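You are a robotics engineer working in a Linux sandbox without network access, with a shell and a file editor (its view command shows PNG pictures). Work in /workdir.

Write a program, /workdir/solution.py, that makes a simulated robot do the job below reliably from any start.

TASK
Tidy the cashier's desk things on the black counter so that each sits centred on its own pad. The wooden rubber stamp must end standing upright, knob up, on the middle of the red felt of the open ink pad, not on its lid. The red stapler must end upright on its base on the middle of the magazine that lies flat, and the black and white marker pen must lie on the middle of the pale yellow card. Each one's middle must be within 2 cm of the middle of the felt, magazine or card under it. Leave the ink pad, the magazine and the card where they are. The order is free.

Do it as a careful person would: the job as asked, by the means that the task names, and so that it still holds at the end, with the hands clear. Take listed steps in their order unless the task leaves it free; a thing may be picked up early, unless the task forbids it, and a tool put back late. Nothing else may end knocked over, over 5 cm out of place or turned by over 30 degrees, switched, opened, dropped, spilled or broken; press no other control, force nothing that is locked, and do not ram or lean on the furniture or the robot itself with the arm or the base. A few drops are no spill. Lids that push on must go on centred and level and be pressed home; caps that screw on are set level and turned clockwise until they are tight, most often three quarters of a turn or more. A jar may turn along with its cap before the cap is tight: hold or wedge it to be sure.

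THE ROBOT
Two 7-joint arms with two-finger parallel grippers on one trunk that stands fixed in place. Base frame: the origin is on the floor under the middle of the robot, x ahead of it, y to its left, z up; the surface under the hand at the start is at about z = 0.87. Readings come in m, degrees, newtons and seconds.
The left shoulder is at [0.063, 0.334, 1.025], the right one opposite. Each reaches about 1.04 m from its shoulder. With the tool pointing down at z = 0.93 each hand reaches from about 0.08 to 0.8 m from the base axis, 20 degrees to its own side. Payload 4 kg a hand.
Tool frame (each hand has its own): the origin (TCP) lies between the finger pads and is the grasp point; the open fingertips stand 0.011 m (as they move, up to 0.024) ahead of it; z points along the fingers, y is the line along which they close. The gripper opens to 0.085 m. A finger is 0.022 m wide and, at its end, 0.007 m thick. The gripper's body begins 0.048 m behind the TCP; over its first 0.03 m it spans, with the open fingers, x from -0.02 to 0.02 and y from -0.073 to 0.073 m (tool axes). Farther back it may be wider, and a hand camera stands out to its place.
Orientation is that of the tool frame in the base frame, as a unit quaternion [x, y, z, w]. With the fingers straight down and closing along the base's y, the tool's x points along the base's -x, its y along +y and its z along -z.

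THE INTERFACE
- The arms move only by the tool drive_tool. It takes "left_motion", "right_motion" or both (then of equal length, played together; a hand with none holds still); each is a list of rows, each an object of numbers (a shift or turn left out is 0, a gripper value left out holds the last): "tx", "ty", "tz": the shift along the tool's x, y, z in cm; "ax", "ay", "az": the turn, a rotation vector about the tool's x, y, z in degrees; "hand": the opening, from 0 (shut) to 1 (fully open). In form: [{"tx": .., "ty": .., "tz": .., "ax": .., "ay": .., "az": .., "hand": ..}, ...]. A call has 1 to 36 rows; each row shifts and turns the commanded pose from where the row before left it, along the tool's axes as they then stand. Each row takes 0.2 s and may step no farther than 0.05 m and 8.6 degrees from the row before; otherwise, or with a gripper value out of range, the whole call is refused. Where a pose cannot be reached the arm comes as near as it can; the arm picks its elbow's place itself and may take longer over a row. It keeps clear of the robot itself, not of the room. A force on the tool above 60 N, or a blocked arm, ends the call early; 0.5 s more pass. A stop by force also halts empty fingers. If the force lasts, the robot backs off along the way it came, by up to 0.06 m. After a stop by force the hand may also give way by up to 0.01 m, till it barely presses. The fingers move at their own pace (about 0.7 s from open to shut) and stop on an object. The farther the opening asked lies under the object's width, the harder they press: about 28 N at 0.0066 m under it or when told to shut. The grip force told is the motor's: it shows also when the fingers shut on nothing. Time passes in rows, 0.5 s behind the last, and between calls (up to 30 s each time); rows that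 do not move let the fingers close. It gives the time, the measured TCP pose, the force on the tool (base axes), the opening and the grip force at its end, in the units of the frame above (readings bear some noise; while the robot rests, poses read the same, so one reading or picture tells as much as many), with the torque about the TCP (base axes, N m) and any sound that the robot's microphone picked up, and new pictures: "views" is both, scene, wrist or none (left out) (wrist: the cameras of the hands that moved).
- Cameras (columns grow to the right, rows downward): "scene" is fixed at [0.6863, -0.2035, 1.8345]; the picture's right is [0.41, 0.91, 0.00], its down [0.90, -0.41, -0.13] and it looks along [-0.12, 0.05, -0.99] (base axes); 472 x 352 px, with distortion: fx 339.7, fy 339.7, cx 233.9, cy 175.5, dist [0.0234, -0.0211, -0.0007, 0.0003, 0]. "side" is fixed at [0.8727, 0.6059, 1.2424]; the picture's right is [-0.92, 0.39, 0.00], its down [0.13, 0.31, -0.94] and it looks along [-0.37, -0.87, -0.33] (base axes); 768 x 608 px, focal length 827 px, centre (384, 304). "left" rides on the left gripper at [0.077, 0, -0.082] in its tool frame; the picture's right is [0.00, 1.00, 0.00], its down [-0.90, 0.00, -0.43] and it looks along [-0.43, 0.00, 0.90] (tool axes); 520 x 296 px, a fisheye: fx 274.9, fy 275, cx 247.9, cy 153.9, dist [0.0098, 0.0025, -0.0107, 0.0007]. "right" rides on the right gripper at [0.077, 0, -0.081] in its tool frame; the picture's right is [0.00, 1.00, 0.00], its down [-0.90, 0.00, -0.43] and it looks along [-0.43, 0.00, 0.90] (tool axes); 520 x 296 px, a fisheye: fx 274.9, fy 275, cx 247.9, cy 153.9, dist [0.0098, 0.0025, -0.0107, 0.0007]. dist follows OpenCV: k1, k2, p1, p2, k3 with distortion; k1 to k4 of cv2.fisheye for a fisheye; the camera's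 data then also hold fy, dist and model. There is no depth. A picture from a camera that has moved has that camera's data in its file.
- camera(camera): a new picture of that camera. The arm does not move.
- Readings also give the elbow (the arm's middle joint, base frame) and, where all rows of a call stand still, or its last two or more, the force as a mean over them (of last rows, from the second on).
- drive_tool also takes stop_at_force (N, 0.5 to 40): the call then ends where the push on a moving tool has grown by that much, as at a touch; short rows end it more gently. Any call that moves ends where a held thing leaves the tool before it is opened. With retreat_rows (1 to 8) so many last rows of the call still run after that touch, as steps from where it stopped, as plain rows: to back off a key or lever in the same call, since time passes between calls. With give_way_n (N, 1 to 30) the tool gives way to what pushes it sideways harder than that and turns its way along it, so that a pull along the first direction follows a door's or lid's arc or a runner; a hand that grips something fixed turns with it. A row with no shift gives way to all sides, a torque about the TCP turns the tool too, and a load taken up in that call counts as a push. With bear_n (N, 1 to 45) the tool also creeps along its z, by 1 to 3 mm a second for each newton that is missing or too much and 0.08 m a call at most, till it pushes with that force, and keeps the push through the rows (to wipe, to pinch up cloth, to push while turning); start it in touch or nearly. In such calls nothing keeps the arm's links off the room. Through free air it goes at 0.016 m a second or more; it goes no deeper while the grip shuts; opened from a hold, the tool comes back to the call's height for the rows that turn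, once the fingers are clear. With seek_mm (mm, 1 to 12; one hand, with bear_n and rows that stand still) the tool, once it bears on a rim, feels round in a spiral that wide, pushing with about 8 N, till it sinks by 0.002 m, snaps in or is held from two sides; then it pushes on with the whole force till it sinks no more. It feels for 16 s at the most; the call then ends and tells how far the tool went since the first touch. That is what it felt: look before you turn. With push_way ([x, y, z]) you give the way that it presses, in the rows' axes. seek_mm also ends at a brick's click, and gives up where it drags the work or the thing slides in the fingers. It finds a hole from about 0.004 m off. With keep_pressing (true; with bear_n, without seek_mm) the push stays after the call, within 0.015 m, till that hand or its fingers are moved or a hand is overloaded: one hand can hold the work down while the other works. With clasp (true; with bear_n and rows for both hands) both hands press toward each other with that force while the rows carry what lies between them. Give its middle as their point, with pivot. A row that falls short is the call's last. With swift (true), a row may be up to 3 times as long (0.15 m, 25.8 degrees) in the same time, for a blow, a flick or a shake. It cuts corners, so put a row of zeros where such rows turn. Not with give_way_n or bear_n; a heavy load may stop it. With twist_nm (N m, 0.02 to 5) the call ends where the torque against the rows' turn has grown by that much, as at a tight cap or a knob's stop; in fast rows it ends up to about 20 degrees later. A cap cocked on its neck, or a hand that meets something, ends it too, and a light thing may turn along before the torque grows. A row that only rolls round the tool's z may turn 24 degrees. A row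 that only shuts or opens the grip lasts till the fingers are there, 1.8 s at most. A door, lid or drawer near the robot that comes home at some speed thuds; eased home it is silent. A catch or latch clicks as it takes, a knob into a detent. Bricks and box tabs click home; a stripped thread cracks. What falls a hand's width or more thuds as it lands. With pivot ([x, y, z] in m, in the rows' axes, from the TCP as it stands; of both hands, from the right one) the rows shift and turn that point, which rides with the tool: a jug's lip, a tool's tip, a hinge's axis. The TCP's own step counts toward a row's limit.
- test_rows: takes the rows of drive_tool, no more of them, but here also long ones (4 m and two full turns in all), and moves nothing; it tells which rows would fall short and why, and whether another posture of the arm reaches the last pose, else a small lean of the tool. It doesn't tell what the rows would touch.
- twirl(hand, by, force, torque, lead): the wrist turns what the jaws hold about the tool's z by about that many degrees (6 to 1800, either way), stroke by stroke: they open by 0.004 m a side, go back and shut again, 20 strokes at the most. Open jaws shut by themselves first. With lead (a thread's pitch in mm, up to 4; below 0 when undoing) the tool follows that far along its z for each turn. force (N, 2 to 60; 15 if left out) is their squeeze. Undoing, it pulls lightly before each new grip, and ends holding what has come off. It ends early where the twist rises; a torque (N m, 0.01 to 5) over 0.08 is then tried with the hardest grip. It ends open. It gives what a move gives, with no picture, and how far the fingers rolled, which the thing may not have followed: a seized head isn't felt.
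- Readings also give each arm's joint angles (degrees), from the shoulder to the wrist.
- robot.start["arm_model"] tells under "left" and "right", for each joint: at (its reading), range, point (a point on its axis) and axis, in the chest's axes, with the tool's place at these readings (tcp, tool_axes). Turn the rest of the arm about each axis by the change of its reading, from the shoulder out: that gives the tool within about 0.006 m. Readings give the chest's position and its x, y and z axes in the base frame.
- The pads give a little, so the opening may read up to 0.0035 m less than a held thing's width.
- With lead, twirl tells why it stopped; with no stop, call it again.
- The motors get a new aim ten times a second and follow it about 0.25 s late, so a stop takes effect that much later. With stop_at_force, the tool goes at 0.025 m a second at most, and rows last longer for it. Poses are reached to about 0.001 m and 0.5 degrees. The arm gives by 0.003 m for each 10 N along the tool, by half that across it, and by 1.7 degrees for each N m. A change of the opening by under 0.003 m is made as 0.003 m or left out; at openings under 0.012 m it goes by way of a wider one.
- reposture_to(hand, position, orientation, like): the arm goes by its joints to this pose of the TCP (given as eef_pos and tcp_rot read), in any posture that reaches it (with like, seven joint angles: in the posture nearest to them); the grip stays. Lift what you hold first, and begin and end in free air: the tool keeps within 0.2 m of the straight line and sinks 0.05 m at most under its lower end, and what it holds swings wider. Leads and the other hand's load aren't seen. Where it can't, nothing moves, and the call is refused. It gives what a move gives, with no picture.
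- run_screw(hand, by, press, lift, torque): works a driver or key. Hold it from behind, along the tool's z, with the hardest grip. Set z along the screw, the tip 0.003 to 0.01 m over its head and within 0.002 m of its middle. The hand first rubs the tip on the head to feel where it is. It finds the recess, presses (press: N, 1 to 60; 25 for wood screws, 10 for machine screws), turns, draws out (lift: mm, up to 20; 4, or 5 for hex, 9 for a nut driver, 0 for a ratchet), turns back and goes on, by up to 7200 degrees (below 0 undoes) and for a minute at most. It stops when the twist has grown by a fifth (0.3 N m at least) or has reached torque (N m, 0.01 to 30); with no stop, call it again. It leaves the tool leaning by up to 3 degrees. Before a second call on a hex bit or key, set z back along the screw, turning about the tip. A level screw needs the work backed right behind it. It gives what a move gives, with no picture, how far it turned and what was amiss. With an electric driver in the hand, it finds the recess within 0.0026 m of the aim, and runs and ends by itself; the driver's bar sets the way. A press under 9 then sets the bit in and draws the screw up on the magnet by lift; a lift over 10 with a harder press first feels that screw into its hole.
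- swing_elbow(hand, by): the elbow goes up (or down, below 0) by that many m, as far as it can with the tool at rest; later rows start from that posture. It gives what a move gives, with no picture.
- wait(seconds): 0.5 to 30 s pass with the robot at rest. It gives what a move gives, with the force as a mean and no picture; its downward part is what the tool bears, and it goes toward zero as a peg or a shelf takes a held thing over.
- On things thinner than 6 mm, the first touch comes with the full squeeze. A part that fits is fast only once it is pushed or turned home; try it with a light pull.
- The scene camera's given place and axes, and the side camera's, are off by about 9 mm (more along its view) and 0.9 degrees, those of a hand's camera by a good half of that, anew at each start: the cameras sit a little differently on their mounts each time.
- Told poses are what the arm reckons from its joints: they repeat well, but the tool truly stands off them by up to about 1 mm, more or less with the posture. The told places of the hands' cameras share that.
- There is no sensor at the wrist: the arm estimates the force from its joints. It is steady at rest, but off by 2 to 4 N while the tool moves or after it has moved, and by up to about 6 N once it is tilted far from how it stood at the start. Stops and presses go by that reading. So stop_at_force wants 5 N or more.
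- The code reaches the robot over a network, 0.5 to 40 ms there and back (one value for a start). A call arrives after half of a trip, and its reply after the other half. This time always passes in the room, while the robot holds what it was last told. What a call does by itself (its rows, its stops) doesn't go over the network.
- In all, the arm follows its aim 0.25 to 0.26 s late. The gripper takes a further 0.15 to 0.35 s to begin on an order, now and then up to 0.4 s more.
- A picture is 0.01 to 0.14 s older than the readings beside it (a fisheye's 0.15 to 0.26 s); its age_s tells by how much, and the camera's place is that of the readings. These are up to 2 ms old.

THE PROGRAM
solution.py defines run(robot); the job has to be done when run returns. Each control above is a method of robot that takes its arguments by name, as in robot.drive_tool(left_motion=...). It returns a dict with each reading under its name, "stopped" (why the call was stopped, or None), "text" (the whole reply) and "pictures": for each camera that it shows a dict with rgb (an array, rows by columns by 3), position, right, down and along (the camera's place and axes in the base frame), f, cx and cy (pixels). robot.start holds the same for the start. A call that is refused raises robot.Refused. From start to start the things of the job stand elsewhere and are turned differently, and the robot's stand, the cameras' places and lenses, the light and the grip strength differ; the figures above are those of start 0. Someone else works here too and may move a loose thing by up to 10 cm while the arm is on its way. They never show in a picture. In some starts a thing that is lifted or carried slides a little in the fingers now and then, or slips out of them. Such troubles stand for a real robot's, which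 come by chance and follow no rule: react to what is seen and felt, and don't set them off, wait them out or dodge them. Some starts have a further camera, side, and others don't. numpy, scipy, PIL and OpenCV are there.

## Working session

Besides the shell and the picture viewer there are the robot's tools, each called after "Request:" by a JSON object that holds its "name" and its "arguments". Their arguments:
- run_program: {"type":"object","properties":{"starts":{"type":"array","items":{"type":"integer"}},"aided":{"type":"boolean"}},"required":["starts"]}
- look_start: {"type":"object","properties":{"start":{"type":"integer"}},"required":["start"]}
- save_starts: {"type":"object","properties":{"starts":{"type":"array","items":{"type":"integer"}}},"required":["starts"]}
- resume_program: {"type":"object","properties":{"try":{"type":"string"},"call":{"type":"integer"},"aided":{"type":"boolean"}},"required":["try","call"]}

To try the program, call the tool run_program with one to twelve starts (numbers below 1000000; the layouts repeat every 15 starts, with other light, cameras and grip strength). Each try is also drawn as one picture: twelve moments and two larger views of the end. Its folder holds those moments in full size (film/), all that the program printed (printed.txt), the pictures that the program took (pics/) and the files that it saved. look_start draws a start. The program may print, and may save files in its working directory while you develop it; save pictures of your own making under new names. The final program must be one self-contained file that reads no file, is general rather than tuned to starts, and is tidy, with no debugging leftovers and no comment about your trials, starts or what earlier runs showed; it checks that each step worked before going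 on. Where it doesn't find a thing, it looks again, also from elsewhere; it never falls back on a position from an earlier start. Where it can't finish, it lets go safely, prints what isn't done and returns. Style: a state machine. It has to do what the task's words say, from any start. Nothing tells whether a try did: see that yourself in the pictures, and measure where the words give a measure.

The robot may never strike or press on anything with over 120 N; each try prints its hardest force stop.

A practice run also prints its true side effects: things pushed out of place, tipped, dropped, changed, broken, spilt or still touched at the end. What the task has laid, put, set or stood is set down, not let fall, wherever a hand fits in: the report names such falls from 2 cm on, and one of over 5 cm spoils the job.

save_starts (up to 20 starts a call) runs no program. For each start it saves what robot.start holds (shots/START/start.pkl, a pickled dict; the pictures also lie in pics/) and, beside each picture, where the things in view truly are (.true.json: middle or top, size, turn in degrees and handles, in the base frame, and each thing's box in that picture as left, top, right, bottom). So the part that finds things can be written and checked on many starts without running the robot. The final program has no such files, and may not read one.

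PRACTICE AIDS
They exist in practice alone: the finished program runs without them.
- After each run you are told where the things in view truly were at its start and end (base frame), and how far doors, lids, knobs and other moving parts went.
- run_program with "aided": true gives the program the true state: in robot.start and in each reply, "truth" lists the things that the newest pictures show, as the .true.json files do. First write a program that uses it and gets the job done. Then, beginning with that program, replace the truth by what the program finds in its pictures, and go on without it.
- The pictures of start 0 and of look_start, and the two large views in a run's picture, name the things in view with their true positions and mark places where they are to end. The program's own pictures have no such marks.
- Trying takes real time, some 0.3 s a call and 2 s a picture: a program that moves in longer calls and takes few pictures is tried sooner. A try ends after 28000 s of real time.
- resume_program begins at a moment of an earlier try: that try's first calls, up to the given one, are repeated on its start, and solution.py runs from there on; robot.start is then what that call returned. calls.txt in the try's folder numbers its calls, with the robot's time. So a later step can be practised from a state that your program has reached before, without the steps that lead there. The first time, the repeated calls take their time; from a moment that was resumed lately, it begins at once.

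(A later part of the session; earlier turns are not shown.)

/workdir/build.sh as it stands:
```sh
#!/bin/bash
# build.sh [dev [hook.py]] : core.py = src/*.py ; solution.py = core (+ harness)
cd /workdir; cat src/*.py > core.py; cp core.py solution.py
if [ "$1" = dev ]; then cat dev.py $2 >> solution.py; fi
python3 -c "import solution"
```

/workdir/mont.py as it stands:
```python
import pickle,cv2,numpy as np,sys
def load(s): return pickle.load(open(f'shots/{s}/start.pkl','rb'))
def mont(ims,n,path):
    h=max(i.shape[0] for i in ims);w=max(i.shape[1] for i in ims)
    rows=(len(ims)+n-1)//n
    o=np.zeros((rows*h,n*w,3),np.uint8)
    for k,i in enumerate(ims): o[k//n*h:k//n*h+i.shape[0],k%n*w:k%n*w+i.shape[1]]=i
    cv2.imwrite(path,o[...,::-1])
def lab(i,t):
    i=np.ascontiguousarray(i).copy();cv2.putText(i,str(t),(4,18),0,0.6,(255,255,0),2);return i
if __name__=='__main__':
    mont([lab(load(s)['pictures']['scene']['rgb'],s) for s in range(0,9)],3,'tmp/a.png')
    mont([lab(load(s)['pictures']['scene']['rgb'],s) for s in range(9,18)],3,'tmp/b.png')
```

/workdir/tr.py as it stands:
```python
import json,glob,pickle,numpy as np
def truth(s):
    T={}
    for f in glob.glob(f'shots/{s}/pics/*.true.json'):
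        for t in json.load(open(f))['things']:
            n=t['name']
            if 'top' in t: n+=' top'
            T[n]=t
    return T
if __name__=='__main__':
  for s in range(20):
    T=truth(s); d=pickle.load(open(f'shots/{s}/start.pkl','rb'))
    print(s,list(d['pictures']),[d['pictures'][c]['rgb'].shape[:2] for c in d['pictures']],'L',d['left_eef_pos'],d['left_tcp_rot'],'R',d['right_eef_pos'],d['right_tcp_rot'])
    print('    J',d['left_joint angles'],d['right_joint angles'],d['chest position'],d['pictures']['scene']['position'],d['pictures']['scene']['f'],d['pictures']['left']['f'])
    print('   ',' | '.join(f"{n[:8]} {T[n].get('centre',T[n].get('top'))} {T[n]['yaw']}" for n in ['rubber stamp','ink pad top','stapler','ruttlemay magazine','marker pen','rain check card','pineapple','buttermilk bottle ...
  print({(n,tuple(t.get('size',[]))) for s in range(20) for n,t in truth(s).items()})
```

```bash
cd /workdir && for d in runs/*; do if [ -f $d/trace.txt ]; then echo "$d lifts=$(grep -c '== LIFT' $d/trace.txt) left=$(grep -c '!!.*left the tool' $d/trace.txt) moved=$(grep -c '!!.*no longer' $d/trace.txt) other=$(grep '!!' $d/trace.txt | grep -vc 'left the tool\|no longer\|slipped')"; fi; done; cat sl.py; python3 sl.py 'runs/01*' 2>&1 | tail -40
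```

```text
runs/005_start0 lifts=0 left=0 moved=0 other=3
runs/005_start1 lifts=0 left=0 moved=0 other=3
runs/006_start0 lifts=0 left=0 moved=0 other=1
runs/007_start0 lifts=3 left=0 moved=0 other=0
runs/008_start2 lifts=3 left=0 moved=0 other=0
runs/008_start3 lifts=3 left=0 moved=1 other=0
runs/008_start4 lifts=3 left=0 moved=0 other=0
runs/008_start5 lifts=3 left=0 moved=7 other=0
runs/008_start6 lifts=3 left=0 moved=0 other=0
runs/008_start7 lifts=4 left=1 moved=0 other=0
runs/009_start1 lifts=16 left=0 moved=1 other=14
runs/009_start10 lifts=3 left=1 moved=1 other=0
runs/009_start11 lifts=2 left=0 moved=1 other=14
runs/009_start12 lifts=3 left=0 moved=0 other=0
runs/009_start13 lifts=4 left=0 moved=0 other=16
runs/009_start14 lifts=9 left=0 moved=0 other=6
runs/009_start8 lifts=16 left=0 moved=1 other=14
runs/009_start9 lifts=3 left=0 moved=0 other=0
runs/010_start0 lifts=3 left=0 moved=0 other=0
runs/010_start1 lifts=3 left=0 moved=0 other=0
runs/010_start10 lifts=4 left=1 moved=1 other=0
runs/010_start11 lifts=3 left=0 moved=0 other=0
runs/010_start13 lifts=3 left=0 moved=0 other=1
runs/010_start8 lifts=3 left=0 moved=0 other=0
runs/011_start10 lifts=9 left=5 moved=0 other=0
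from rp import *
import glob,os
for run in sorted(os.path.basename(x) for g in sys.argv[1:] for x in glob.glob('runs/'+g)):
    r=Rep(run);o=[]
    for i,l in enumerate(r.L['looks']):
        if not l['held']:continue
        r.d.reading=l['reading'];t=BY[l['held'][0]];T={x['name']:x for x in l['reading']['truth']}.get(NAMES[t]);tool=r.d.frame(l['hand']);p=tool@l['held'][1]
        if not T:continue
        mid={STAMP:.039,STAPLER:.016,MARKER:.009}[t]
        o.append(f"{t.name[:5]} {((T['centre']-carried(p,np.array([[0,0,mid]]))[0])*1000).round().astype(int)} t{T['tilt']}")
    print(run,'|'.join(o))
```

```bash
cd /workdir && ls runs/011_start10 runs/011_start10/film; cat rp.py; cat ev.py; cat t1.py | head -60
```

```text
runs/011_start10:
calls.txt
film
film.png
log.pkl
pics
printed.txt
solution.py
trace.txt

runs/011_start10/film:
00_0s.png
01_61s.png
02_116s.png
03_206s.png
04_269s.png
05_319s.png
06_350s.png
07_368s.png
08_387s.png
09_428s.png
10_446s.png
11_473s.png
from t1 import *
np.set_printoptions(precision=3,suppress=True,linewidth=150)
BY={t.name:t for t in NAMES}
class Rep:
    def __init__(s,run):
        s.L=pickle.load(open(f'runs/{run}/log.pkl','rb'));r=R();r.start=s.L['start'];s.d=Driver(r);s.k=Desk();s.d.mounts.update(s.L['mounts']);s.k.past_near_rail,s.k.before_far_rail=s.L['rails'];s.p=Planner(s.k,s.d);s.n=len(s.L['looks'])
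    def views(s,i):
        l=s.L['looks'][i];s.d.reading=l['reading'];vs=[View(c,l['reading']['pictures'][c],s.d.mounts[c],s.d.spheres()) for c in('scene',l['hand'])]
        s.held={BY[l['held'][0]]:s.d.frame(l['hand'])@l['held'][1]} if l['held'] else {}
        s.hand=l['hand'];s.truth={t['name']+(' top' if 'top' in t else ''):t for t in l['reading'].get('truth',[])}
        return vs
    def places(s,i): return {BY[n]:p for n,p in s.L['looks'][min(i,s.n-1)]['places'].items()}
    def step(s,i):
        vs=s.views(i);s.k.places=s.places(i);s.k.update(vs,s.held);return vs
    def show(s,v):
        im=overlay(v,{**s.k.places,**s.held});k=s.k
        for m in((k.from_goods>0)&(k.from_goods<.005),abs(k.inside_rails)<.002):
            if m.any():
                for u in v.project(GRID.points(.87)[m]):cv2.circle(im,u.astype(int).tolist(),0,(255,0,0))
        return im
if __name__=='__main__':
    ims=[]
    for a in sys.argv[1:]:
        if '_' in a:r=Rep(a);continue
        i=int(a.rstrip('sh'));vs=r.step(i)
        ims+=[lab(r.show(v),i) for v in (vs[:1] if a[-1]=='s' else vs[1:] if a[-1]=='h' else vs)]
    mont(ims,min(len(ims),3 if len(ims)!=4 else 2),'tmp/a.png')
"""ev.py MODE RUNGLOB...: track = sequential replay; cold = no prior for loose things"""
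import os;os.environ['OMP_NUM_THREADS']=os.environ['OPENBLAS_NUM_THREADS']='1'
from rp import *
import glob,multiprocessing as mp
cv2.setNumThreads(1)
def err(t,p,T):
    c=np.array(T.get('centre',T.get('top')));m=90 if t is MAGAZINE else 180 if t in(CARD,STAMP) else 360
    return length(p[:2,3]-c[:2])*1000,abs((yaw_of(p)-T['yaw']+m/2)%m-m/2)
def one(a):
    mode,run=a;r=Rep(run);out=[];last=None;seen=[]
    r.k.places=r.places(6)
    for i in range(6 if mode=='track' else 0,r.n):
        l=r.L['looks'][i];key=np.r_[l['reading']['left_eef_pos'],l['reading']['right_eef_pos'],l['reading'][l['hand']+'_tcp_rot'],len([x for x in r.L['looks'][:i+1] if x['held']])]
        if any(abs(key-k).max()<.01 for k in seen):continue
        seen.append(key)
        vs=r.views(i)
        if last and not r.held and last in r.places(i):r.k.places[last]=r.places(i)[last]
        last=next(iter(r.held),None)
        if mode=='cold':
            r.k.places={t:p for t,p in r.places(max(i,6)).items() if t in PADS}
            if i==0:r.k.find_goods(vs,r.places(6))
        t0=time.time();r.k.update(vs,r.held);dt=time.time()-t0
        for t,n in NAMES.items():
            if t in r.held or n not in r.truth:continue
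            if t in r.k.places:
                p=r.k.places[t];F=Finder(t,vs,{**r.k.others(t),**r.held}).judge(p);q,sh=F.quality,F.shown;out.append((run,i,t.name,*err(t,p,r.truth[n]),q,sh,tilt_of(p),dt))
            else:out.append((run,i,t.name,np.nan,np.nan,0,0,0,dt))
    return out
if __name__=='__main__':
    runs=sorted(os.path.basename(x) for g in sys.argv[2:] for x in glob.glob('runs/'+g))
    O=sum(mp.Pool().map(one,[(sys.argv[1],r) for r in runs],1),[])
    for t in NAMES:
        A=np.array([o[3:] for o in O if o[2]==t.name],float);ok=A[:,0]<15;v=ok&(A[:,3]>.3)
        print(f'{t.name:9}n {len(A)} lost {np.isnan(A[:,0]).sum()} wrong {(A[:,0]>=15).sum()} e',np.percentile(A[ok,0],[50,95,100]).round(1),'yaw',np.percentile(A[ok,1],[50,95,100]).round(),'q',np.percentile(A[v,2],[0,2,10,50]).round(2))
    print('cpu',np.percentile([o[-1] for o in O],[50,100]))
    bad=[o for o in O if (o[3]>7 or o[4]>25 or o[7]>5 or (np.isnan(o[3]) and sys.argv[1]=='track'))]
    for o in bad[:30]:print(o[0],o[1],o[2],np.round(o[3:8],2))
import sys,time,pickle
from core import *
from mont import *
from tr import truth
NAMES={STAMP:'rubber stamp',STAPLER:'stapler',MARKER:'marker pen',CARD:'rain check card',MAGAZINE:'ruttlemay magazine',INK_PAD:'ink pad top'}
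class R: pass
def overlay(v,places,k=1):
    im=v.rgb.copy();im[v.seen==0]=(im[v.seen==0]*.7+(0,0,70)).astype('uint8')
    im=cv2.resize(im,None,fx=k,fy=k)
    for t,p in places.items():
        for c,o in v.outlines(t,p):cv2.polylines(im,[np.round(((o+.5)*k-.5)*16).astype('i4')],True,(0,255,255) if c else (255,0,255),1,cv2.LINE_AA,4)
    return im
if __name__=='__main__':
  ims=[]
  for s in range(int(sys.argv[1]),int(sys.argv[2])):
    r=R();r.start=load(s);d=Driver(r);T=truth(s);t0=time.time()
    vs=[View(c,r.start['pictures'][c],np.eye(4),d.spheres()) for c in('scene',)]
    k=Desk();k.find_rails(vs);k.update(vs);o=[]
    for t,n in NAMES.items():
        if t in k.places and n in T:
            p=k.places[t];e=(p[:2,3]-T[n].get('centre',T[n].get('top'))[:2])*1000;F=Finder(t,vs,k.others(t)).judge(p);q,sh=F.quality,F.shown
            m=90 if t is MAGAZINE else 180 if t in(CARD,STAMP) else 360
            o.append(f"{t.name[:5]} {e[0]:3.0f},{e[1]:3.0f},{(yaw_of(p)-T[n]['yaw']+m/2)%m-m/2:3.0f} q{q:.2f}"+('T' if tilt_of(p)>5 else ''))
        else:o.append(t.name[:5]+' ---')
    print(s,'|'.join(o),f'{.2-k.past_near_rail[0,160]:.3f} {.2+k.before_far_rail[0,160]:.3f} {time.time()-t0:.1f}s')
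    im=overlay(vs[0],k.places);P=GRID.points(.87)[(k.from_goods>0)&(k.from_goods<.005)]
    for u in vs[0].project(P):cv2.circle(im,u.astype(int).tolist(),0,(255,0,0))
    ims.append(lab(im,s))
  v=View('left',r.start['pictures']['left'],np.eye(4),d.spheres())
  mont(ims[2:7]+[overlay(v,k.places)],3,'tmp/a.png')
```

```bash
cd /workdir && python3 sl.py '00[789]*' '01*' 2>&1 | cut -c1-330 | tail -24
```

```text
007_start0 stamp [1 0 0] t0|stamp [ 1 -1  0] t0|stapl [ 0 -3 -2] t0|stapl [ 1 -4 -8] t1|marke [ 1 -1  0] t0|marke [ 0 -2  0] t0
008_start2 stamp [-1  0 -1] t0|stamp [ 0  0 -1] t1|stapl [-1  0  0] t0|stapl [0 0 0] t1|marke [1 1 0] t0|marke [0 1 0] t1
008_start3 stamp [2 0 0] t0|stamp [ 1 -1  0] t1|stapl [-1 -2  0] t0|stapl [2 0 0] t0|marke [1 0 0] t0|marke [ 1 -1  0] t1
008_start4 stamp [0 0 0] t0|stamp [ 0  0 -1] t0|stapl [-1  1  0] t0|stapl [0 0 0] t0|marke [ 1 -1  0] t0|marke [ 1 -1 -1] t0
008_start5 stamp [1 0 0] t0|stamp [ 1 -1 -1] t0|stapl [ 0 -1  0] t0|stapl [ 3  1 -4] t2|marke [1 0 0] t0|marke [1 1 0] t0
008_start6 stamp [ 0  1 -1] t0|stamp [ 0  1 -1] t1|stapl [0 0 0] t0|stapl [-1  0 -1] t0|marke [ 2  1 -1] t0|marke [ 1 -1  0] t0
008_start7 stamp [ 0 -2  0] t0|stamp [ 2 -1  0] t3|stapl [ 0 -2  0] t0|stapl [ 2  1 -1] t0|marke [ 0 -2  0] t0|marke [ 0 -1 -1] t3
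009_start1 stamp [ 2  1 -1] t0|stamp [1 0 0] t0|stapl [0 0 0] t0|stapl [1 0 0] t0|marke [1 0 0] t0|marke [ 1  0 -8] t0|marke [ 1 -2 -1] t0|marke [ 1  1 -9] t0|marke [ 1 -2  0] t0|marke [  1   0 -11] t0|marke [ 1 -2 -1] t0|marke [  1   0 -10] t0|marke [ 1 -2  1] t0|marke [ 2  0 -8] t0|marke [ 2 -3  0] t0|marke [ 2  1 -9] t0|marke
009_start10 stamp [-1  1  0] t0|stamp [3 1 5] t0|stapl [1 0 0] t0|marke [2 0 1] t0|marke [1 2 1] t12
009_start11 stamp [-1  0  0] t0|stamp [-1  0  0] t1|stapl [1 2 0] t0|stapl [ 1  1 -2] t2
009_start12 stamp [ 0 -1 -1] t0|stamp [1 0 8] t3|stapl [ 0 -1  0] t0|stapl [ 3 -1 -4] t2|marke [ 2  0 -1] t0|marke [1 1 0] t1
009_start13 stamp [ 0 -1  1] t0|stamp [7 0 4] t0|stapl [0 0 0] t1|stapl [0 0 1] t1|marke [ 2 -3  0] t1|marke [2 0 0] t1|marke [ 5 -4  7] t19|marke [ 2 -2 21] t6|marke [ 1 -1 43] t6|marke [ 1 16 36] t41
009_start14 stamp [ 0 -1  1] t0|stamp [ 0 -1  0] t0|stapl [ 0 -1  0] t0|stapl [ 0 -1  0] t1|marke [1 0 1] t0|marke [ 1 -2 -5] t0|marke [1 0 0] t0|marke [ 1 -2 -6] t0|marke [1 0 1] t1|marke [ 1 -3 -7] t1|marke [ 1  0 -1] t0|marke [ 2  0 -1] t1
009_start8 stamp [2 1 0] t0|stamp [2 1 1] t0|stapl [-1  0  0] t0|stapl [-1  1 -1] t0|marke [ 3 -2  0] t3|marke [  2   1 -12] t3|marke [ 2 -3 -1] t0|marke [ 2  0 -8] t0|marke [ 2 -3 -1] t0|marke [ 2 -3 -1] t0|marke [ 1 -7 22] t0|marke [ 2 -2 26] t13|marke [ -3 -12  37] t28|marke [ 1 -5 -8] t28|marke [ 2 -1  0] t1|marke [  3  -1 -
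009_start9 stamp [0 0 0] t0|stamp [4 1 6] t0|stapl [-2  1  1] t4|stapl [-1  0  1] t3|marke [ 1 -2  1] t4|marke [-1 -2  1] t4
010_start0 stamp [ 1 -1  1] t0|stamp [ 1 -3  2] t5|stapl [ 0 -1  1] t0|stapl [ 0 -1  1] t0|marke [1 1 0] t0|marke [ 1 -1  0] t0
010_start1 stamp [ 0 -1  0] t0|stamp [ 0  0 -1] t0|stapl [0 0 0] t0|stapl [ 0  1 -1] t0|marke [ 1 -1  1] t0|marke [3 1 1] t0
010_start10 stamp [-1  1 -1] t0|stamp [-1  1 -1] t0|stapl [-1 -1  0] t0|stapl [ 2  0 -3] t2|marke [ 3 41  0] t1|marke [-1  1 -1] t144|marke [-1  0 -1] t144
010_start11 stamp [0 1 1] t0|stamp [0 1 0] t0|stapl [ 1  0 -1] t0|stapl [4 2 0] t9|marke [ 1  0 -1] t0|marke [ 3  2 -1] t1
010_start13 stamp [ 0 -1 -1] t0|stamp [ 0  0 -1] t0|stapl [0 0 0] t1|stapl [1 0 0] t1|marke [ 2 -1  0] t18|marke [2 0 0] t18
010_start8 stamp [2 1 0] t0|stamp [ 2  1 -1] t1|stapl [-1 -1 -1] t0|stapl [ 1  1 -1] t0|marke [3 2 0] t0|marke [ 3  2 -1] t0
011_start10 stapl [-1 -1 -1] t92|stapl [-1 -1 -1] t27|stapl [-1 -1  0] t0|stapl [-1  0  0] t0|stapl [  0   0 -35] t0|stapl [0 0 0] t0|stapl [ -6  -3 -35] t0|marke [ 1 -1  1] t0|marke [ 1  3 -1] t57|marke [-2  2 -2] t68
```

```bash
cd /workdir && ./build.sh dev && grep -n "marker" -A14 runs/010_start10/trace.txt | cut -c1-200 | sed -n 1,70p
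```

```text
75:   plan marker right pick 0.738 -0.174 0.899 -90.575 0.000 10.000 gap 0.044 set 0.399 0.013 0.900 -4.735 0.000 -0.000 cost 1.69 stop False cpu 0.2
76-== APPROACH t=140.9
77-   l 16 -> 0.3193 0.3602 1.2088 0 -0 -0 gap 0.0496 F 0.9 0.2 0.7 J -22 -6 -12 82 -2 104 9 | [0.742, -0.178, 0.879] y90.0 t0 foot 0.87 
78-   r 18 -> 0.7236 -0.1739 0.9777 -90 0 10 gap 0.0451 F 0.5 0.6 0.6 J 16 49 6 45 -2 77 -103 | [0.742, -0.178, 0.879] y90.0 t0 foot 0.87 
79-   look18 stamp e1,-1,2 q48 s5 | stapl e-0,0,1 q97 s100 | marke e-2,1,-0 q99 s86 | card e-1,-0,0 q99 s100 | magaz e-1,1,0 q99 s83 | ink p e1,0,0 q99 s14
80:   plan marker right pick 0.737 -0.177 0.899 -90.014 0.000 10.000 gap 0.044 set 0.399 0.013 0.900 -4.735 0.000 -0.000 cost 1.21 stop False cpu 0.5
81-== GRIP t=150.5
82-   r 4 -> 0.7234 -0.1742 0.9774 -90 0 10 gap 0.0451 F 0.5 0.6 -0.3 J 16 49 6 45 -2 77 -103 | [0.742, -0.178, 0.879] y90.0 t0 foot 0.87 
83-   r 8 -> 0.7289 -0.1778 0.9488 -90 -0 10 gap 0.0451 F -0.4 1.1 0.1 J 16 50 6 47 -2 73 -102 | [0.742, -0.178, 0.879] y90.0 t0 foot 0.87 
84-   look19 stamp e1,-1,2 q87 s17 | stapl e-0,0,1 q97 s100 | marke e-2,1,-0 q99 s85 | card e-1,-0,0 q100 s100 | magaz e-1,1,0 q99 s83 | ink p e1,0,0 q99 s15
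85-   r 12 -> 0.7394 -0.1764 0.9026 -90 0 11 gap 0.0454 F -0.4 0.9 4.4 J 16 53 6 51 -2 66 -102 | [0.775, -0.128, 0.879] y88.0 t9 foot 0.868 
86-   look20 stamp e1,-1,2 q94 s34 | stapl e-0,0,1 q97 s100 | marke LOST | card e-1,-0,0 q100 s100 | magaz e-1,1,0 q99 s83 | ink p e1,0,0 q100 s19
87:   !! Setback('the marker is no longer where it was')
88-== RECOVER t=159.9
89-   r 7 -> 0.7234 -0.1760 0.9777 -90 -0 10 gap 0.0451 F -0.3 0.6 -1.1 J 16 48 6 46 -2 76 -102 | [0.774, -0.128, 0.879] y88.0 t0 foot 0.87 
90-   look21 stamp e1,-1,2 q100 s1 | stapl e-0,0,1 q97 s100 | marke e-4,-40,-180 q83 s80 | card e-1,-0,0 q100 s100 | magaz e-1,1,0 q99 s83 | ink p e1,0,0 q97 s13
91-== CHOOSE t=164.0
92:   plan marker right pick 0.767 -0.171 0.900 -91.516 10.000 10.000 gap 0.044 set 0.402 0.013 0.901 -4.735 10.000 -0.000 cost 1.84 stop False cpu 0.2
93-== APPROACH t=164.0
94-   r 9 -> 0.7535 -0.1841 0.9772 -91 10 10 gap 0.0451 F 0.0 -0.1 0.0 J 9 52 2 40 -10 77 -99 | [0.774, -0.128, 0.879] y88.0 t0 foot 0.87 
95-   look22 stamp e1,-1,2 q0 s0 | stapl e-0,0,1 q97 s100 | marke e-4,-40,-180 q95 s78 | card e-1,-0,0 q100 s100 | magaz e-1,1,0 q99 s83 | ink p e1,0,0 q99 s0
96:   plan marker right pick 0.767 -0.171 0.900 -91.516 10.000 10.000 gap 0.044 set 0.402 0.013 0.901 -4.735 10.000 -0.000 cost 1.56 stop False cpu 0.5
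97-== GRIP t=168.4
98-   r 4 -> 0.7534 -0.1841 0.9774 -91 10 10 gap 0.0451 F 0.0 -0.1 0.2 J 9 52 2 40 -10 77 -99 | [0.774, -0.128, 0.879] y88.0 t0 foot 0.87 
99-   r 8 -> 0.7583 -0.1789 0.9495 -91 10 10 gap 0.0451 F -0.3 -1.4 -0.3 J 8 53 -0 42 -8 73 -99 | [0.774, -0.128, 0.879] y88.0 t0 foot 0.87 
100-   look23 stamp e1,-1,2 q0 s0 | stapl e-0,0,1 q97 s100 | marke e-4,-40,-180 q100 s76 | card e-1,-0,0 q99 s100 | magaz e-1,1,0 q99 s83 | ink p e1,0,0 q0 s0
101-   r 12 -> 0.7670 -0.1718 0.8996 -91 10 10 gap 0.0451 F 0.0 -0.5 0.9 J 9 57 0 44 -8 68 -99 | [0.774, -0.128, 0.879] y88.0 t0 foot 0.87 
102-   look24 stamp e1,-1,2 q0 s0 | stapl e-0,0,1 q97 s100 | marke e-4,-40,-180 q100 s69 | card e-1,-0,0 q100 s100 | magaz e-1,1,0 q99 s83 | ink p e1,0,0 q0 s0
103-   r 4 -> 0.7669 -0.1718 0.9002 -91 10 10 gap 0.0166 F 0.9 0.1 0.6 J 9 57 0 43 -8 69 -99 | [0.774, -0.128, 0.879] y88.0 t1 foot 0.87 
104-== LIFT t=180.5
105-   r 5 -> 0.7670 -0.1717 0.9356 -91 10 10 gap 0.0166 F -0.5 0.1 -0.8 J 9 56 0 38 -8 74 -100 | [0.774, -0.128, 0.914] y88.0 t1 foot 0.905 
106-   look25 stamp e1,-1,2 q0 s0 | stapl e-0,0,1 q97 s100 | card e-1,-0,0 q100 s100 | magaz e-1,1,0 q99 s83 | ink p e1,0,0 q0 s0
107-== CARRY t=183.2
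108-   r 22 -> 0.6458 -0.1100 0.9356 -63 10 7 gap 0.0000 F 1.0 -0.9 -0.5 J 12 45 -7 60 -6 70 -78 | [0.647, -0.1, 0.878] y104.0 t158 foot 0.865 stopped in row 8 (right hand): the held thing left the to
109-   !! Setback('stopped in row 8 (right hand): the held thing left the tool; the commanded pose is now the measured one')
110-== RECOVER t=185.4
--
115:   plan marker right pick 0.645 -0.098 0.896 103.585 0.000 -0.000 gap 0.044 set 0.399 0.013 0.897 175.265 0.000 -0.000 cost 0.68 stop False cpu 0.2
116-== APPROACH t=190.0
117-   r 31 -> 0.6448 -0.0982 0.9757 103 0 0 gap 0.0141 F 0.7 0.2 0.9 J 12 51 -29 44 22 89 72 | [0.645, -0.101, 0.878] y104.0 t145 foot 0.864 
118-   look27 stamp e1,-1,2 q88 s81 | stapl e-0,0,1 q97 s100 | marke e1,-0,-1 q99 s78 | card e-1,-0,0 q100 s100 | magaz e-1,1,0 q99 s82 | ink p e1,0,0 q100 s51
119:   plan marker right pick 0.646 -0.101 0.896 103.237 0.000 -0.000 gap 0.044 set 0.399 0.013 0.897 175.265 0.000 -0.000 cost 0.19 stop False cpu 0.5
120-== GRIP t=198.8
121-   r 4 -> 0.6448 -0.0977 0.9762 103 0 0 gap 0.0442 F 0.5 0.0 0.7 J 12 51 -29 44 22 89 72 | [0.645, -0.101, 0.878] y104.0 t145 foot 0.864 
122-   r 8 -> 0.6468 -0.1012 0.9461 103 -0 -0 gap 0.0442 F -0.6 0.3 0.0 J 11 52 -29 49 22 83 71 | [0.645, -0.101, 0.878] y104.0 t145 foot 0.864 
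123-   look28 stamp e1,-1,2 q88 s81 | stapl e-0,0,1 q97 s100 | marke e1,-0,-1 q99 s79 | card e-1,-0,0 q100 s100 | magaz e-1,1,0 q99 s83 | ink p e1,0,0 q100 s51
124-   r 12 -> 0.6460 -0.1011 0.8964 103 -0 0 gap 0.0442 F 0.0 -0.2 0.3 J 10 54 -28 54 23 77 70 | [0.645, -0.101, 0.878] y104.0 t145 foot 0.864 
125-   look29 stamp e1,-1,2 q88 s81 | stapl e-0,0,1 q97 s100 | marke e1,-0,-1 q98 s68 | card e-1,-0,0 q100 s100 | magaz e-1,1,0 q99 s83 | ink p e1,0,0 q100 s51
126-   r 4 -> 0.6453 -0.1016 0.8966 103 0 0 gap 0.0163 F -0.2 -0.5 -0.2 J 10 54 -28 54 23 77 70 | [0.644, -0.101, 0.878] y104.0 t144 foot 0.864 
127-== LIFT t=211.3
128-   r 5 -> 0.6457 -0.1005 0.9320 103 0 0 gap 0.0163 F -1.1 0.0 -2.1 J 11 52 -28 50 22 82 71 | [0.645, -0.1, 0.914] y104.0 t144 foot 0.9 
129-   look30 stamp e1,-1,2 q88 s81 | stapl e-0,0,1 q97 s100 | card e-1,-0,0 q100 s100 | magaz e-1,1,0 q99 s83 | ink p e1,0,0 q100 s51
130-== CARRY t=213.9
131-   r 15 -> 0.3987 0.0123 0.9318 175 -0 0 gap 0.0163 F 1.1 -0.6 -0.4 J 16 39 -50 88 31 68 104 | [0.398, 0.012, 0.913] y176.0 t144 foot 0.899 
132-   look31 stamp e1,-1,2 q90 s81 | stapl e-0,0,1 q97 s100 | card e-1,-0,0 q99 s44 | magaz e-1,1,0 q99 s83 | ink p e1,0,0 q100 s51
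133-== CARRY t=218.9
```

Request:
{"name": "run_program", "arguments": {"starts": [100,101,102,103,104,105,106,107,108,109,110,111], "aided": true}}

```text
start 100: the program ran to its end; ended at 189 s after 78 calls; force stops 0; side effects: none; picture: runs/012_start100/film.png
truly, at the start (base frame, m): rubber stamp middle [0.849, -0.296, 0.909], turned 90.0 degrees; ink pad top [0.716, -0.32, 0.884], turned 90.0 degrees; stapler middle [0.373, -0.17, 0.886], turned 90.0 degrees; ruttlemay magazine middle [0.73, 0.13, 0.873], turned 90.0 degrees; marker pen middle [0.742, -0.178, 0.879], turned 90.0 degrees; rain check card middle [0.4, 0.013, 0.87], turned 175.0 degrees; lid middle [0.445, -0.615, 1.123], turned -170.0 degrees; stapler arm middle [0.373, -0.168, 0.911], turned to -0.0 degrees (shut 0.0, open 9.0); buttermilk bottle middle [0.445, -0.615, 0.999], turned -170.0 degrees; pineapple middle [0.57, -0.55, 1.005], turned 90.0 degrees; ink pad middle [0.68, -0.32, 0.878], turned 90.0 degrees; gelatin box middle [0.385, -0.75, 0.92], turned 90.0 degrees
truly, at the end (base frame, m): rubber stamp middle [0.717, -0.318, 0.923], turned 87.0 degrees; ink pad top [0.716, -0.32, 0.884], turned 90.0 degrees; stapler middle [0.731, 0.13, 0.893], turned 180.0 degrees; ruttlemay magazine middle [0.731, 0.13, 0.873], turned 90.0 degrees; marker pen middle [0.4, 0.014, 0.879], turned 145.0 degrees; rain check card middle [0.4, 0.013, 0.87], turned 175.0 degrees; ink pad middle [0.68, -0.32, 0.878], turned 90.0 degrees; pineapple middle [0.57, -0.55, 1.005], turned 90.0 degrees; lid middle [0.445, -0.615, 1.123], turned -170.0 degrees; buttermilk bottle middle [0.445, -0.615, 0.999], turned -170.0 degrees
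truly, parts that move: stapler arm turns from 0 (shut) to 9 (open) degrees: -0 at the start, -0 to -0 on the way, -0 at the end
done: the stamp is 1 mm from the middle of the ink pad
done: the stapler is 1 mm from the middle of the magazine
done: the marker is 3 mm from the middle of the card

start 101: the program ran to its end; ended at 197 s after 81 calls; force stops 0; side effects: none; picture: runs/012_start101/film.png
truly, at the start (base frame, m): rubber stamp middle [0.793, -0.151, 0.909], turned 90.0 degrees; ink pad top [0.716, -0.32, 0.884], turned 90.0 degrees; stapler middle [0.546, -0.374, 0.886], turned 90.0 degrees; ruttlemay magazine middle [0.73, 0.13, 0.873], turned 90.0 degrees; marker pen middle [0.611, -0.051, 0.879], turned 90.0 degrees; rain check card middle [0.394, -0.267, 0.87], turned -5.0 degrees; stapler arm middle [0.546, -0.372, 0.911], turned to -0.0 degrees (shut 0.0, open 9.0); lid middle [0.445, -0.615, 1.123], turned -170.0 degrees; buttermilk bottle middle [0.445, -0.615, 0.999], turned -170.0 degrees; pineapple middle [0.57, -0.55, 1.005], turned 90.0 degrees; ink pad middle [0.68, -0.32, 0.878], turned 90.0 degrees
truly, at the end (base frame, m): rubber stamp middle [0.716, -0.32, 0.923], turned 91.0 degrees; ink pad top [0.716, -0.32, 0.884], turned 90.0 degrees; stapler middle [0.73, 0.132, 0.893], turned -164.0 degrees; ruttlemay magazine middle [0.73, 0.13, 0.873], turned 90.0 degrees; marker pen middle [0.397, -0.269, 0.879], turned 147.0 degrees; rain check card middle [0.394, -0.267, 0.87], turned -5.0 degrees; ink pad middle [0.68, -0.32, 0.878], turned 90.0 degrees; pineapple middle [0.57, -0.55, 1.005], turned 90.0 degrees; lid middle [0.445, -0.615, 1.123], turned -170.0 degrees; buttermilk bottle middle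 [0.445, -0.615, 0.999], turned -170.0 degrees
truly, parts that move: stapler arm turns from 0 (shut) to 9 (open) degrees: -0 at the start, -0 to -0 on the way, -0 at the end
GRIP: the marker is no longer where it was
done: the stamp is 1 mm from the middle of the ink pad
done: the stapler is 4 mm from the middle of the magazine
done: the marker is 3 mm from the middle of the card

start 102: the program ran to its end; ended at 196 s after 81 calls; force stops 0; side effects: none; picture: runs/012_start102/film.png
truly, at the start (base frame, m): rubber stamp middle [0.79, -0.139, 0.909], turned 90.0 degrees; ink pad top [0.716, -0.37, 0.884], turned 90.0 degrees; stapler middle [0.534, -0.435, 0.886], turned 90.0 degrees; ruttlemay magazine middle [0.73, 0.08, 0.873], turned 90.0 degrees; marker pen middle [0.631, -0.134, 0.879], turned 90.0 degrees; rain check card middle [0.398, -0.238, 0.87], turned 98.0 degrees; stapler arm middle [0.534, -0.433, 0.911], turned to -0.0 degrees (shut 0.0, open 9.0); lid middle [0.445, -0.665, 1.123], turned -170.0 degrees; pineapple middle [0.57, -0.6, 1.005], turned 90.0 degrees; buttermilk bottle middle [0.445, -0.665, 0.999], turned -170.0 degrees; ink pad middle [0.68, -0.37, 0.878], turned 90.0 degrees
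truly, at the end (base frame, m): rubber stamp middle [0.716, -0.369, 0.923], turned 88.0 degrees; ink pad top [0.716, -0.37, 0.884], turned 90.0 degrees; stapler middle [0.73, 0.083, 0.893], turned -165.0 degrees; ruttlemay magazine middle [0.73, 0.08, 0.873], turned 90.0 degrees; marker pen middle [0.398, -0.239, 0.879], turned 98.0 degrees; rain check card middle [0.398, -0.238, 0.87], turned 98.0 degrees; ink pad middle [0.68, -0.37, 0.878], turned 90.0 degrees; pineapple middle [0.57, -0.6, 1.005], turned 90.0 degrees; lid middle [0.445, -0.665, 1.123], turned -170.0 degrees
truly, parts that move: stapler arm turns from 0 (shut) to 9 (open) degrees: -0 at the start, -0 to -0 on the way, -0 at the end
GRIP: the stapler is no longer where it was
done: the stamp is 3 mm from the middle of the ink pad
done: the stapler is 1 mm from the middle of the magazine
done: the marker is 2 mm from the middle of the card

start 103: the program ran to its end; ended at 194 s after 80 calls; force stops 0; side effects: none; picture: runs/012_start103/film.png
truly, at the start (base frame, m): rubber stamp middle [0.695, -0.125, 0.909], turned 90.0 degrees; ink pad top [0.716, -0.32, 0.884], turned 90.0 degrees; stapler middle [0.633, -0.143, 0.886], turned 90.0 degrees; ruttlemay magazine middle [0.73, 0.13, 0.873], turned 90.0 degrees; marker pen middle [0.529, -0.065, 0.879], turned 90.0 degrees; rain check card middle [0.392, -0.291, 0.87], turned 133.0 degrees; lid middle [0.445, -0.615, 1.123], turned -170.0 degrees; pineapple middle [0.57, -0.55, 1.005], turned 90.0 degrees; buttermilk bottle middle [0.445, -0.615, 0.999], turned -170.0 degrees; stapler arm middle [0.633, -0.142, 0.911], turned to -0.0 degrees (shut 0.0, open 9.0); ink pad middle [0.68, -0.32, 0.878],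 turned 90.0 degrees; gelatin box middle [0.385, -0.75, 0.92], turned 90.0 degrees
truly, at the end (base frame, m): rubber stamp middle [0.716, -0.318, 0.923], turned 92.0 degrees; ink pad top [0.716, -0.32, 0.884], turned 90.0 degrees; stapler middle [0.732, 0.127, 0.893], turned 105.0 degrees; ruttlemay magazine middle [0.73, 0.13, 0.873], turned 90.0 degrees; marker pen middle [0.395, -0.293, 0.879], turned 134.0 degrees; rain check card middle [0.392, -0.291, 0.87], turned 133.0 degrees; stapler arm middle [0.732, 0.128, 0.918], turned to -0.0 degrees (shut 0.0, open 9.0); ink pad middle [0.68, -0.32, 0.878], turned 90.0 degrees
truly, parts that move: stapler arm turns from 0 (shut) to 9 (open) degrees: -0 at the start, -0 to -0 on the way, -0 at the end
done: the stamp is 3 mm from the middle of the ink pad
done: the stapler is 4 mm from the middle of the magazine
done: the marker is 5 mm from the middle of the card

start 104: the program ran to its end; ended at 210 s after 90 calls; force stops 0; side effects: none; picture: runs/012_start104/film.png
truly, at the start (base frame, m): rubber stamp middle [0.544, -0.33, 0.909], turned 90.0 degrees; ink pad top [0.716, -0.32, 0.884], turned 90.0 degrees; stapler middle [0.448, -0.304, 0.886], turned 90.0 degrees; ruttlemay magazine middle [0.73, 0.13, 0.873], turned 90.0 degrees; marker pen middle [0.565, -0.162, 0.879], turned 90.0 degrees; rain check card middle [0.393, -0.045, 0.87], turned -116.0 degrees; lid middle [0.445, -0.615, 1.123], turned -170.0 degrees; stapler arm middle [0.448, -0.302, 0.911], turned to -0.0 degrees (shut 0.0, open 9.0); pineapple middle [0.57, -0.55, 1.005], turned 90.0 degrees; buttermilk bottle middle [0.445, -0.615, 0.999], turned -170.0 degrees; ink pad middle [0.68, -0.32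, 0.878], turned 90.0 degrees; gelatin box middle [0.385, -0.75, 0.92], turned 90.0 degrees; tortilla chip bag middle [0.64, -0.794, 0.931], turned 78.0 degrees
truly, at the end (base frame, m): rubber stamp middle [0.718, -0.319, 0.923], turned 92.0 degrees; ink pad top [0.716, -0.32, 0.884], turned 90.0 degrees; stapler middle [0.738, 0.131, 0.893], turned -165.0 degrees; ruttlemay magazine middle [0.73, 0.13, 0.873], turned 90.0 degrees; marker pen middle [0.395, -0.045, 0.879], turned 63.0 degrees; rain check card middle [0.393, -0.045, 0.87], turned -116.0 degrees; ink pad middle [0.68, -0.32, 0.878], turned 90.0 degrees; pineapple middle [0.57, -0.55, 1.005], turned 90.0 degrees; lid middle [0.445, -0.615, 1.123], turned -170.0 degrees; buttermilk bottle middle [0.445, -0.615, 0.999], turned -170.0 degrees
truly, parts that move: stapler arm turns from 0 (shut) to 9 (open) degrees: -0 at the start, -0 to -0 on the way, -0 at the end
CARRY: stopped in row 6 (right hand): the held thing left the tool; the commanded pose is now the measured one
done: the stamp is 0 mm from the middle of the ink pad
done: the stapler is 6 mm from the middle of the magazine
done: the marker is 3 mm from the middle of the card

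start 105: the program ran to its end; ended at 189 s after 76 calls; force stops 0; side effects: none; picture: runs/012_start105/film.png
truly, at the start (base frame, m): rubber stamp middle [0.807, -0.356, 0.909], turned 90.0 degrees; ink pad top [0.716, -0.37, 0.884], turned 90.0 degrees; stapler middle [0.527, -0.255, 0.886], turned 90.0 degrees; ruttlemay magazine middle [0.73, 0.08, 0.873], turned 90.0 degrees; marker pen middle [0.51, -0.024, 0.879], turned 90.0 degrees; rain check card middle [0.672, -0.202, 0.87], turned -151.0 degrees; stapler arm middle [0.527, -0.253, 0.911], turned to -0.0 degrees (shut 0.0, open 9.0); lid middle [0.445, -0.665, 1.123], turned -170.0 degrees; pineapple middle [0.57, -0.6, 1.005], turned 90.0 degrees; buttermilk bottle middle [0.445, -0.665, 0.999], turned -170.0 degrees; ink pad middle [0.68, -0.37, 0.878], turned 90.0 degrees
truly, at the end (base frame, m): rubber stamp middle [0.717, -0.369, 0.923], turned 89.0 degrees; ink pad top [0.716, -0.37, 0.884], turned 90.0 degrees; stapler middle [0.732, 0.081, 0.893], turned 105.0 degrees; ruttlemay magazine middle [0.73, 0.08, 0.873], turned 90.0 degrees; marker pen middle [0.676, -0.201, 0.879], turned 29.0 degrees; rain check card middle [0.672, -0.202, 0.87], turned -151.0 degrees; ink pad middle [0.68, -0.37, 0.878], turned 90.0 degrees; pineapple middle [0.57, -0.6, 1.005], turned 90.0 degrees; lid middle [0.445, -0.665, 1.123], turned -170.0 degrees
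truly, parts that move: stapler arm turns from 0 (shut) to 9 (open) degrees: -0 at the start, -0 to -0 on the way, -0 at the end
done: the stamp is 2 mm from the middle of the ink pad
done: the stapler is 1 mm from the middle of the magazine
done: the marker is 0 mm from the middle of the card

start 106: the program ran to its end; ended at 189 s after 74 calls; force stops 0; side effects: none; picture: runs/012_start106/film.png
truly, at the start (base frame, m): rubber stamp middle [0.865, -0.109, 0.909], turned 90.0 degrees; ink pad top [0.766, -0.37, 0.884], turned 90.0 degrees; stapler middle [0.426, -0.495, 0.886], turned 90.0 degrees; ruttlemay magazine middle [0.78, 0.08, 0.873], turned 90.0 degrees; marker pen middle [0.525, 0.031, 0.879], turned 90.0 degrees; rain check card middle [0.458, -0.24, 0.87], turned -30.0 degrees; stapler arm middle [0.426, -0.494, 0.911], turned to -0.0 degrees (shut 0.0, open 9.0); lid middle [0.495, -0.665, 1.123], turned -170.0 degrees; buttermilk bottle middle [0.495, -0.665, 0.999], turned -170.0 degrees; pineapple middle [0.62, -0.6, 1.005], turned 90.0 degrees; ink pad middle [0.73, -0.37, 0.878], turned 90.0 degrees
truly, at the end (base frame, m): rubber stamp middle [0.766, -0.371, 0.923], turned 90.0 degrees; ink pad top [0.766, -0.37, 0.884], turned 90.0 degrees; stapler middle [0.783, 0.082, 0.893], turned -165.0 degrees; ruttlemay magazine middle [0.78, 0.08, 0.873], turned 90.0 degrees; marker pen middle [0.46, -0.24, 0.879], turned 150.0 degrees; rain check card middle [0.458, -0.24, 0.87], turned -30.0 degrees; ink pad middle [0.73, -0.37, 0.878], turned 90.0 degrees; lid middle [0.495, -0.665, 1.123], turned -170.0 degrees; pineapple middle [0.62, -0.6, 1.005], turned 90.0 degrees
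truly, parts that move: stapler arm turns from 0 (shut) to 9 (open) degrees: -0 at the start, -0 to -0 on the way, -0 at the end
done: the stamp is 1 mm from the middle of the ink pad
done: the stapler is 2 mm from the middle of the magazine
done: the marker is 4 mm from the middle of the card

start 107: the program ran to its end; ended at 182 s after 74 calls; force stops 0; side effects: none; picture: runs/012_start107/film.png
truly, at the start (base frame, m): rubber stamp middle [0.79, -0.087, 0.909], turned 90.0 degrees; ink pad top [0.716, -0.37, 0.884], turned 90.0 degrees; stapler middle [0.559, -0.321, 0.886], turned 90.0 degrees; ruttlemay magazine middle [0.73, 0.08, 0.873], turned 90.0 degrees; marker pen middle [0.486, -0.307, 0.879], turned 90.0 degrees; rain check card middle [0.473, -0.157, 0.87], turned -26.0 degrees; stapler arm middle [0.559, -0.319, 0.911], turned to -0.0 degrees (shut 0.0, open 9.0); lid middle [0.445, -0.665, 1.123], turned -170.0 degrees; pineapple middle [0.57, -0.6, 1.005], turned 90.0 degrees; buttermilk bottle middle [0.445, -0.665, 0.999], turned -170.0 degrees; ink pad middle [0.68, -0.37, 0.878], turned 90.0 degrees
truly, at the end (base frame, m): rubber stamp middle [0.719, -0.371, 0.923], turned 90.0 degrees; ink pad top [0.716, -0.37, 0.884], turned 90.0 degrees; stapler middle [0.732, 0.082, 0.893], turned -165.0 degrees; ruttlemay magazine middle [0.73, 0.08, 0.873], turned 90.0 degrees; marker pen middle [0.477, -0.158, 0.879], turned 155.0 degrees; rain check card middle [0.473, -0.157, 0.87], turned -26.0 degrees; ink pad middle [0.68, -0.37, 0.878], turned 90.0 degrees; pineapple middle [0.57, -0.6, 1.005], turned 90.0 degrees; lid middle [0.445, -0.665, 1.123], turned -170.0 degrees
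truly, parts that move: stapler arm turns from 0 (shut) to 9 (open) degrees: -0 at the start, -0 to -0 on the way, -0 at the end
done: the stamp is 4 mm from the middle of the ink pad
done: the stapler is 0 mm from the middle of the magazine
done: the marker is 0 mm from the middle of the card

start 108: the program ran to its end; ended at 248 s after 97 calls; force stops 0; side effects: none; picture: runs/012_start108/film.png
truly, at the start (base frame, m): rubber stamp middle [0.748, -0.146, 0.909], turned 90.0 degrees; ink pad top [0.716, -0.37, 0.884], turned 90.0 degrees; stapler middle [0.442, -0.51, 0.886], turned 90.0 degrees; ruttlemay magazine middle [0.73, 0.08, 0.873], turned 90.0 degrees; marker pen middle [0.448, -0.206, 0.879], turned 90.0 degrees; rain check card middle [0.479, -0.089, 0.87], turned -174.0 degrees; stapler arm middle [0.442, -0.508, 0.911], turned to -0.0 degrees (shut 0.0, open 9.0); pineapple middle [0.57, -0.6, 1.005], turned 90.0 degrees; lid middle [0.445, -0.665, 1.123], turned -170.0 degrees; buttermilk bottle middle [0.445, -0.665, 0.999], turned -170.0 degrees; ink pad middle [0.68, -0.37, 0.878], turned 90.0 degrees
truly, at the end (base frame, m): rubber stamp middle [0.716, -0.368, 0.923], turned -116.0 degrees; ink pad top [0.716, -0.37, 0.884], turned 90.0 degrees; stapler middle [0.731, 0.081, 0.893], turned -165.0 degrees; ruttlemay magazine middle [0.73, 0.08, 0.873], turned 90.0 degrees; marker pen middle [0.48, -0.088, 0.879], turned 7.0 degrees; rain check card middle [0.479, -0.089, 0.87], turned -174.0 degrees; ink pad middle [0.68, -0.37, 0.878], turned 90.0 degrees; pineapple middle [0.57, -0.6, 1.005], turned 90.0 degrees; lid middle [0.445, -0.665, 1.123], turned -170.0 degrees
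truly, parts that move: stapler arm turns from 0 (shut) to 9 (open) degrees: -0 at the start, -0 to -0 on the way, -0 at the end
CARRY: stopped in row 8 (right hand): the held thing left the tool; the commanded pose is now the measured one
done: the stamp is 3 mm from the middle of the ink pad
done: the stapler is 1 mm from the middle of the magazine
done: the marker is 3 mm from the middle of the card

start 109: the program ran to its end; ended at 189 s after 76 calls; force stops 0; side effects: none; picture: runs/012_start109/film.png
truly, at the start (base frame, m): rubber stamp middle [0.806, -0.064, 0.909], turned 90.0 degrees; ink pad top [0.716, -0.32, 0.884], turned 90.0 degrees; stapler middle [0.438, -0.426, 0.886], turned 90.0 degrees; ruttlemay magazine middle [0.73, 0.13, 0.873], turned 90.0 degrees; marker pen middle [0.423, -0.034, 0.879], turned 90.0 degrees; rain check card middle [0.364, -0.046, 0.87], turned 87.0 degrees; stapler arm middle [0.438, -0.425, 0.911], turned to -0.0 degrees (shut 0.0, open 9.0); pineapple middle [0.57, -0.55, 1.005], turned 90.0 degrees; buttermilk bottle middle [0.445, -0.615, 0.999], turned -170.0 degrees; ink pad middle [0.68, -0.32, 0.878], turned 90.0 degrees
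truly, at the end (base frame, m): rubber stamp middle [0.716, -0.321, 0.923], turned 92.0 degrees; ink pad top [0.716, -0.32, 0.884], turned 90.0 degrees; stapler middle [0.731, 0.131, 0.893], turned -165.0 degrees; ruttlemay magazine middle [0.73, 0.13, 0.873], turned 90.0 degrees; marker pen middle [0.365, -0.048, 0.879], turned 87.0 degrees; rain check card middle [0.364, -0.046, 0.87], turned 87.0 degrees; lid middle [0.445, -0.615, 1.123], turned -170.0 degrees; stapler arm middle [0.73, 0.131, 0.918], turned to -0.0 degrees (shut 0.0, open 9.0); buttermilk bottle middle [0.445, -0.615, 0.999], turned -170.0 degrees; pineapple middle [0.57, -0.55, 1.005], turned 90.0 degrees
truly, parts that move: stapler arm turns from 0 (shut) to 9 (open) degrees: -0 at the start, -0 to -0 on the way, -0 at the end
done: the stamp is 1 mm from the middle of the ink pad
done: the stapler is 1 mm from the middle of the magazine
done: the marker is 5 mm from the middle of the card

start 110: the program ran to its end; ended at 236 s after 98 calls; force stops 0; side effects: none; picture: runs/012_start110/film.png
truly, at the start (base frame, m): rubber stamp middle [0.775, -0.198, 0.909], turned 90.0 degrees; ink pad top [0.766, -0.42, 0.884], turned 90.0 degrees; stapler middle [0.512, -0.261, 0.886], turned 90.0 degrees; ruttlemay magazine middle [0.78, 0.03, 0.873], turned 90.0 degrees; marker pen middle [0.621, -0.167, 0.879], turned 90.0 degrees; rain check card middle [0.461, -0.07, 0.87], turned -56.0 degrees; stapler arm middle [0.512, -0.259, 0.911], turned to -0.0 degrees (shut 0.0, open 9.0)
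truly, at the end (base frame, m): rubber stamp middle [0.765, -0.42, 0.923], turned 91.0 degrees; ink pad top [0.766, -0.42, 0.884], turned 90.0 degrees; stapler middle [0.781, 0.03, 0.893], turned 15.0 degrees; ruttlemay magazine middle [0.78, 0.03, 0.873], turned 90.0 degrees; marker pen middle [0.462, -0.072, 0.88], turned -56.0 degrees; rain check card middle [0.461, -0.07, 0.87], turned -56.0 degrees; ink pad middle [0.73, -0.42, 0.878], turned 90.0 degrees; stapler arm middle [0.782, 0.03, 0.918], turned to -0.0 degrees (shut 0.0, open 9.0)
truly, parts that move: stapler arm turns from 0 (shut) to 9 (open) degrees: -0 at the start, -0 to -0 on the way, -0 at the end
GRIP: stopped in row 11 (left hand): the force on the tool changed by as much as was asked; the commanded pose now lies on the row's line, as far along as the tool got
LIFT: stopped in row 5 (right hand): the held thing left the tool; the commanded pose is now the measured one
LIFT: the stapler has slipped out of the fingers
done: the stamp is 3 mm from the middle of the ink pad
done: the stapler is 1 mm from the middle of the magazine
done: the marker is 1 mm from the middle of the card

start 111: the program ran to its end; ended at 190 s after 76 calls; force stops 0; side effects: none; picture: runs/012_start111/film.png
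truly, at the start (base frame, m): rubber stamp middle [0.665, -0.262, 0.909], turned 90.0 degrees; ink pad top [0.716, -0.37, 0.884], turned 90.0 degrees; stapler middle [0.533, -0.207, 0.886], turned 90.0 degrees; ruttlemay magazine middle [0.73, 0.08, 0.873], turned 90.0 degrees; marker pen middle [0.542, -0.015, 0.879], turned 90.0 degrees; rain check card middle [0.458, -0.032, 0.87], turned -167.0 degrees; stapler arm middle [0.533, -0.205, 0.911], turned to -0.0 degrees (shut 0.0, open 9.0); lid middle [0.445, -0.665, 1.123], turned -170.0 degrees; ink pad middle [0.68, -0.37, 0.878], turned 90.0 degrees; pineapple middle [0.57, -0.6, 1.005], turned 90.0 degrees; buttermilk bottle middle [0.445, -0.665, 0.999], turned -170.0 degrees
truly, at the end (base frame, m): rubber stamp middle [0.716, -0.368, 0.923], turned 90.0 degrees; ink pad top [0.716, -0.37, 0.884], turned 90.0 degrees; stapler middle [0.732, 0.081, 0.893], turned 179.0 degrees; ruttlemay magazine middle [0.73, 0.08, 0.873], turned 90.0 degrees; marker pen middle [0.461, -0.032, 0.879], turned 13.0 degrees; rain check card middle [0.458, -0.032, 0.87], turned -167.0 degrees; ink pad middle [0.68, -0.37, 0.878], turned 90.0 degrees; pineapple middle [0.57, -0.6, 1.005], turned 90.0 degrees; lid middle [0.445, -0.665, 1.123], turned -170.0 degrees
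truly, parts that move: stapler arm turns from 0 (shut) to 9 (open) degrees: -0 at the start, -0 to -0 on the way, -0 at the end
done: the stamp is 0 mm from the middle of the ink pad
done: the stapler is 1 mm from the middle of the magazine
done: the marker is 1 mm from the middle of the card
```

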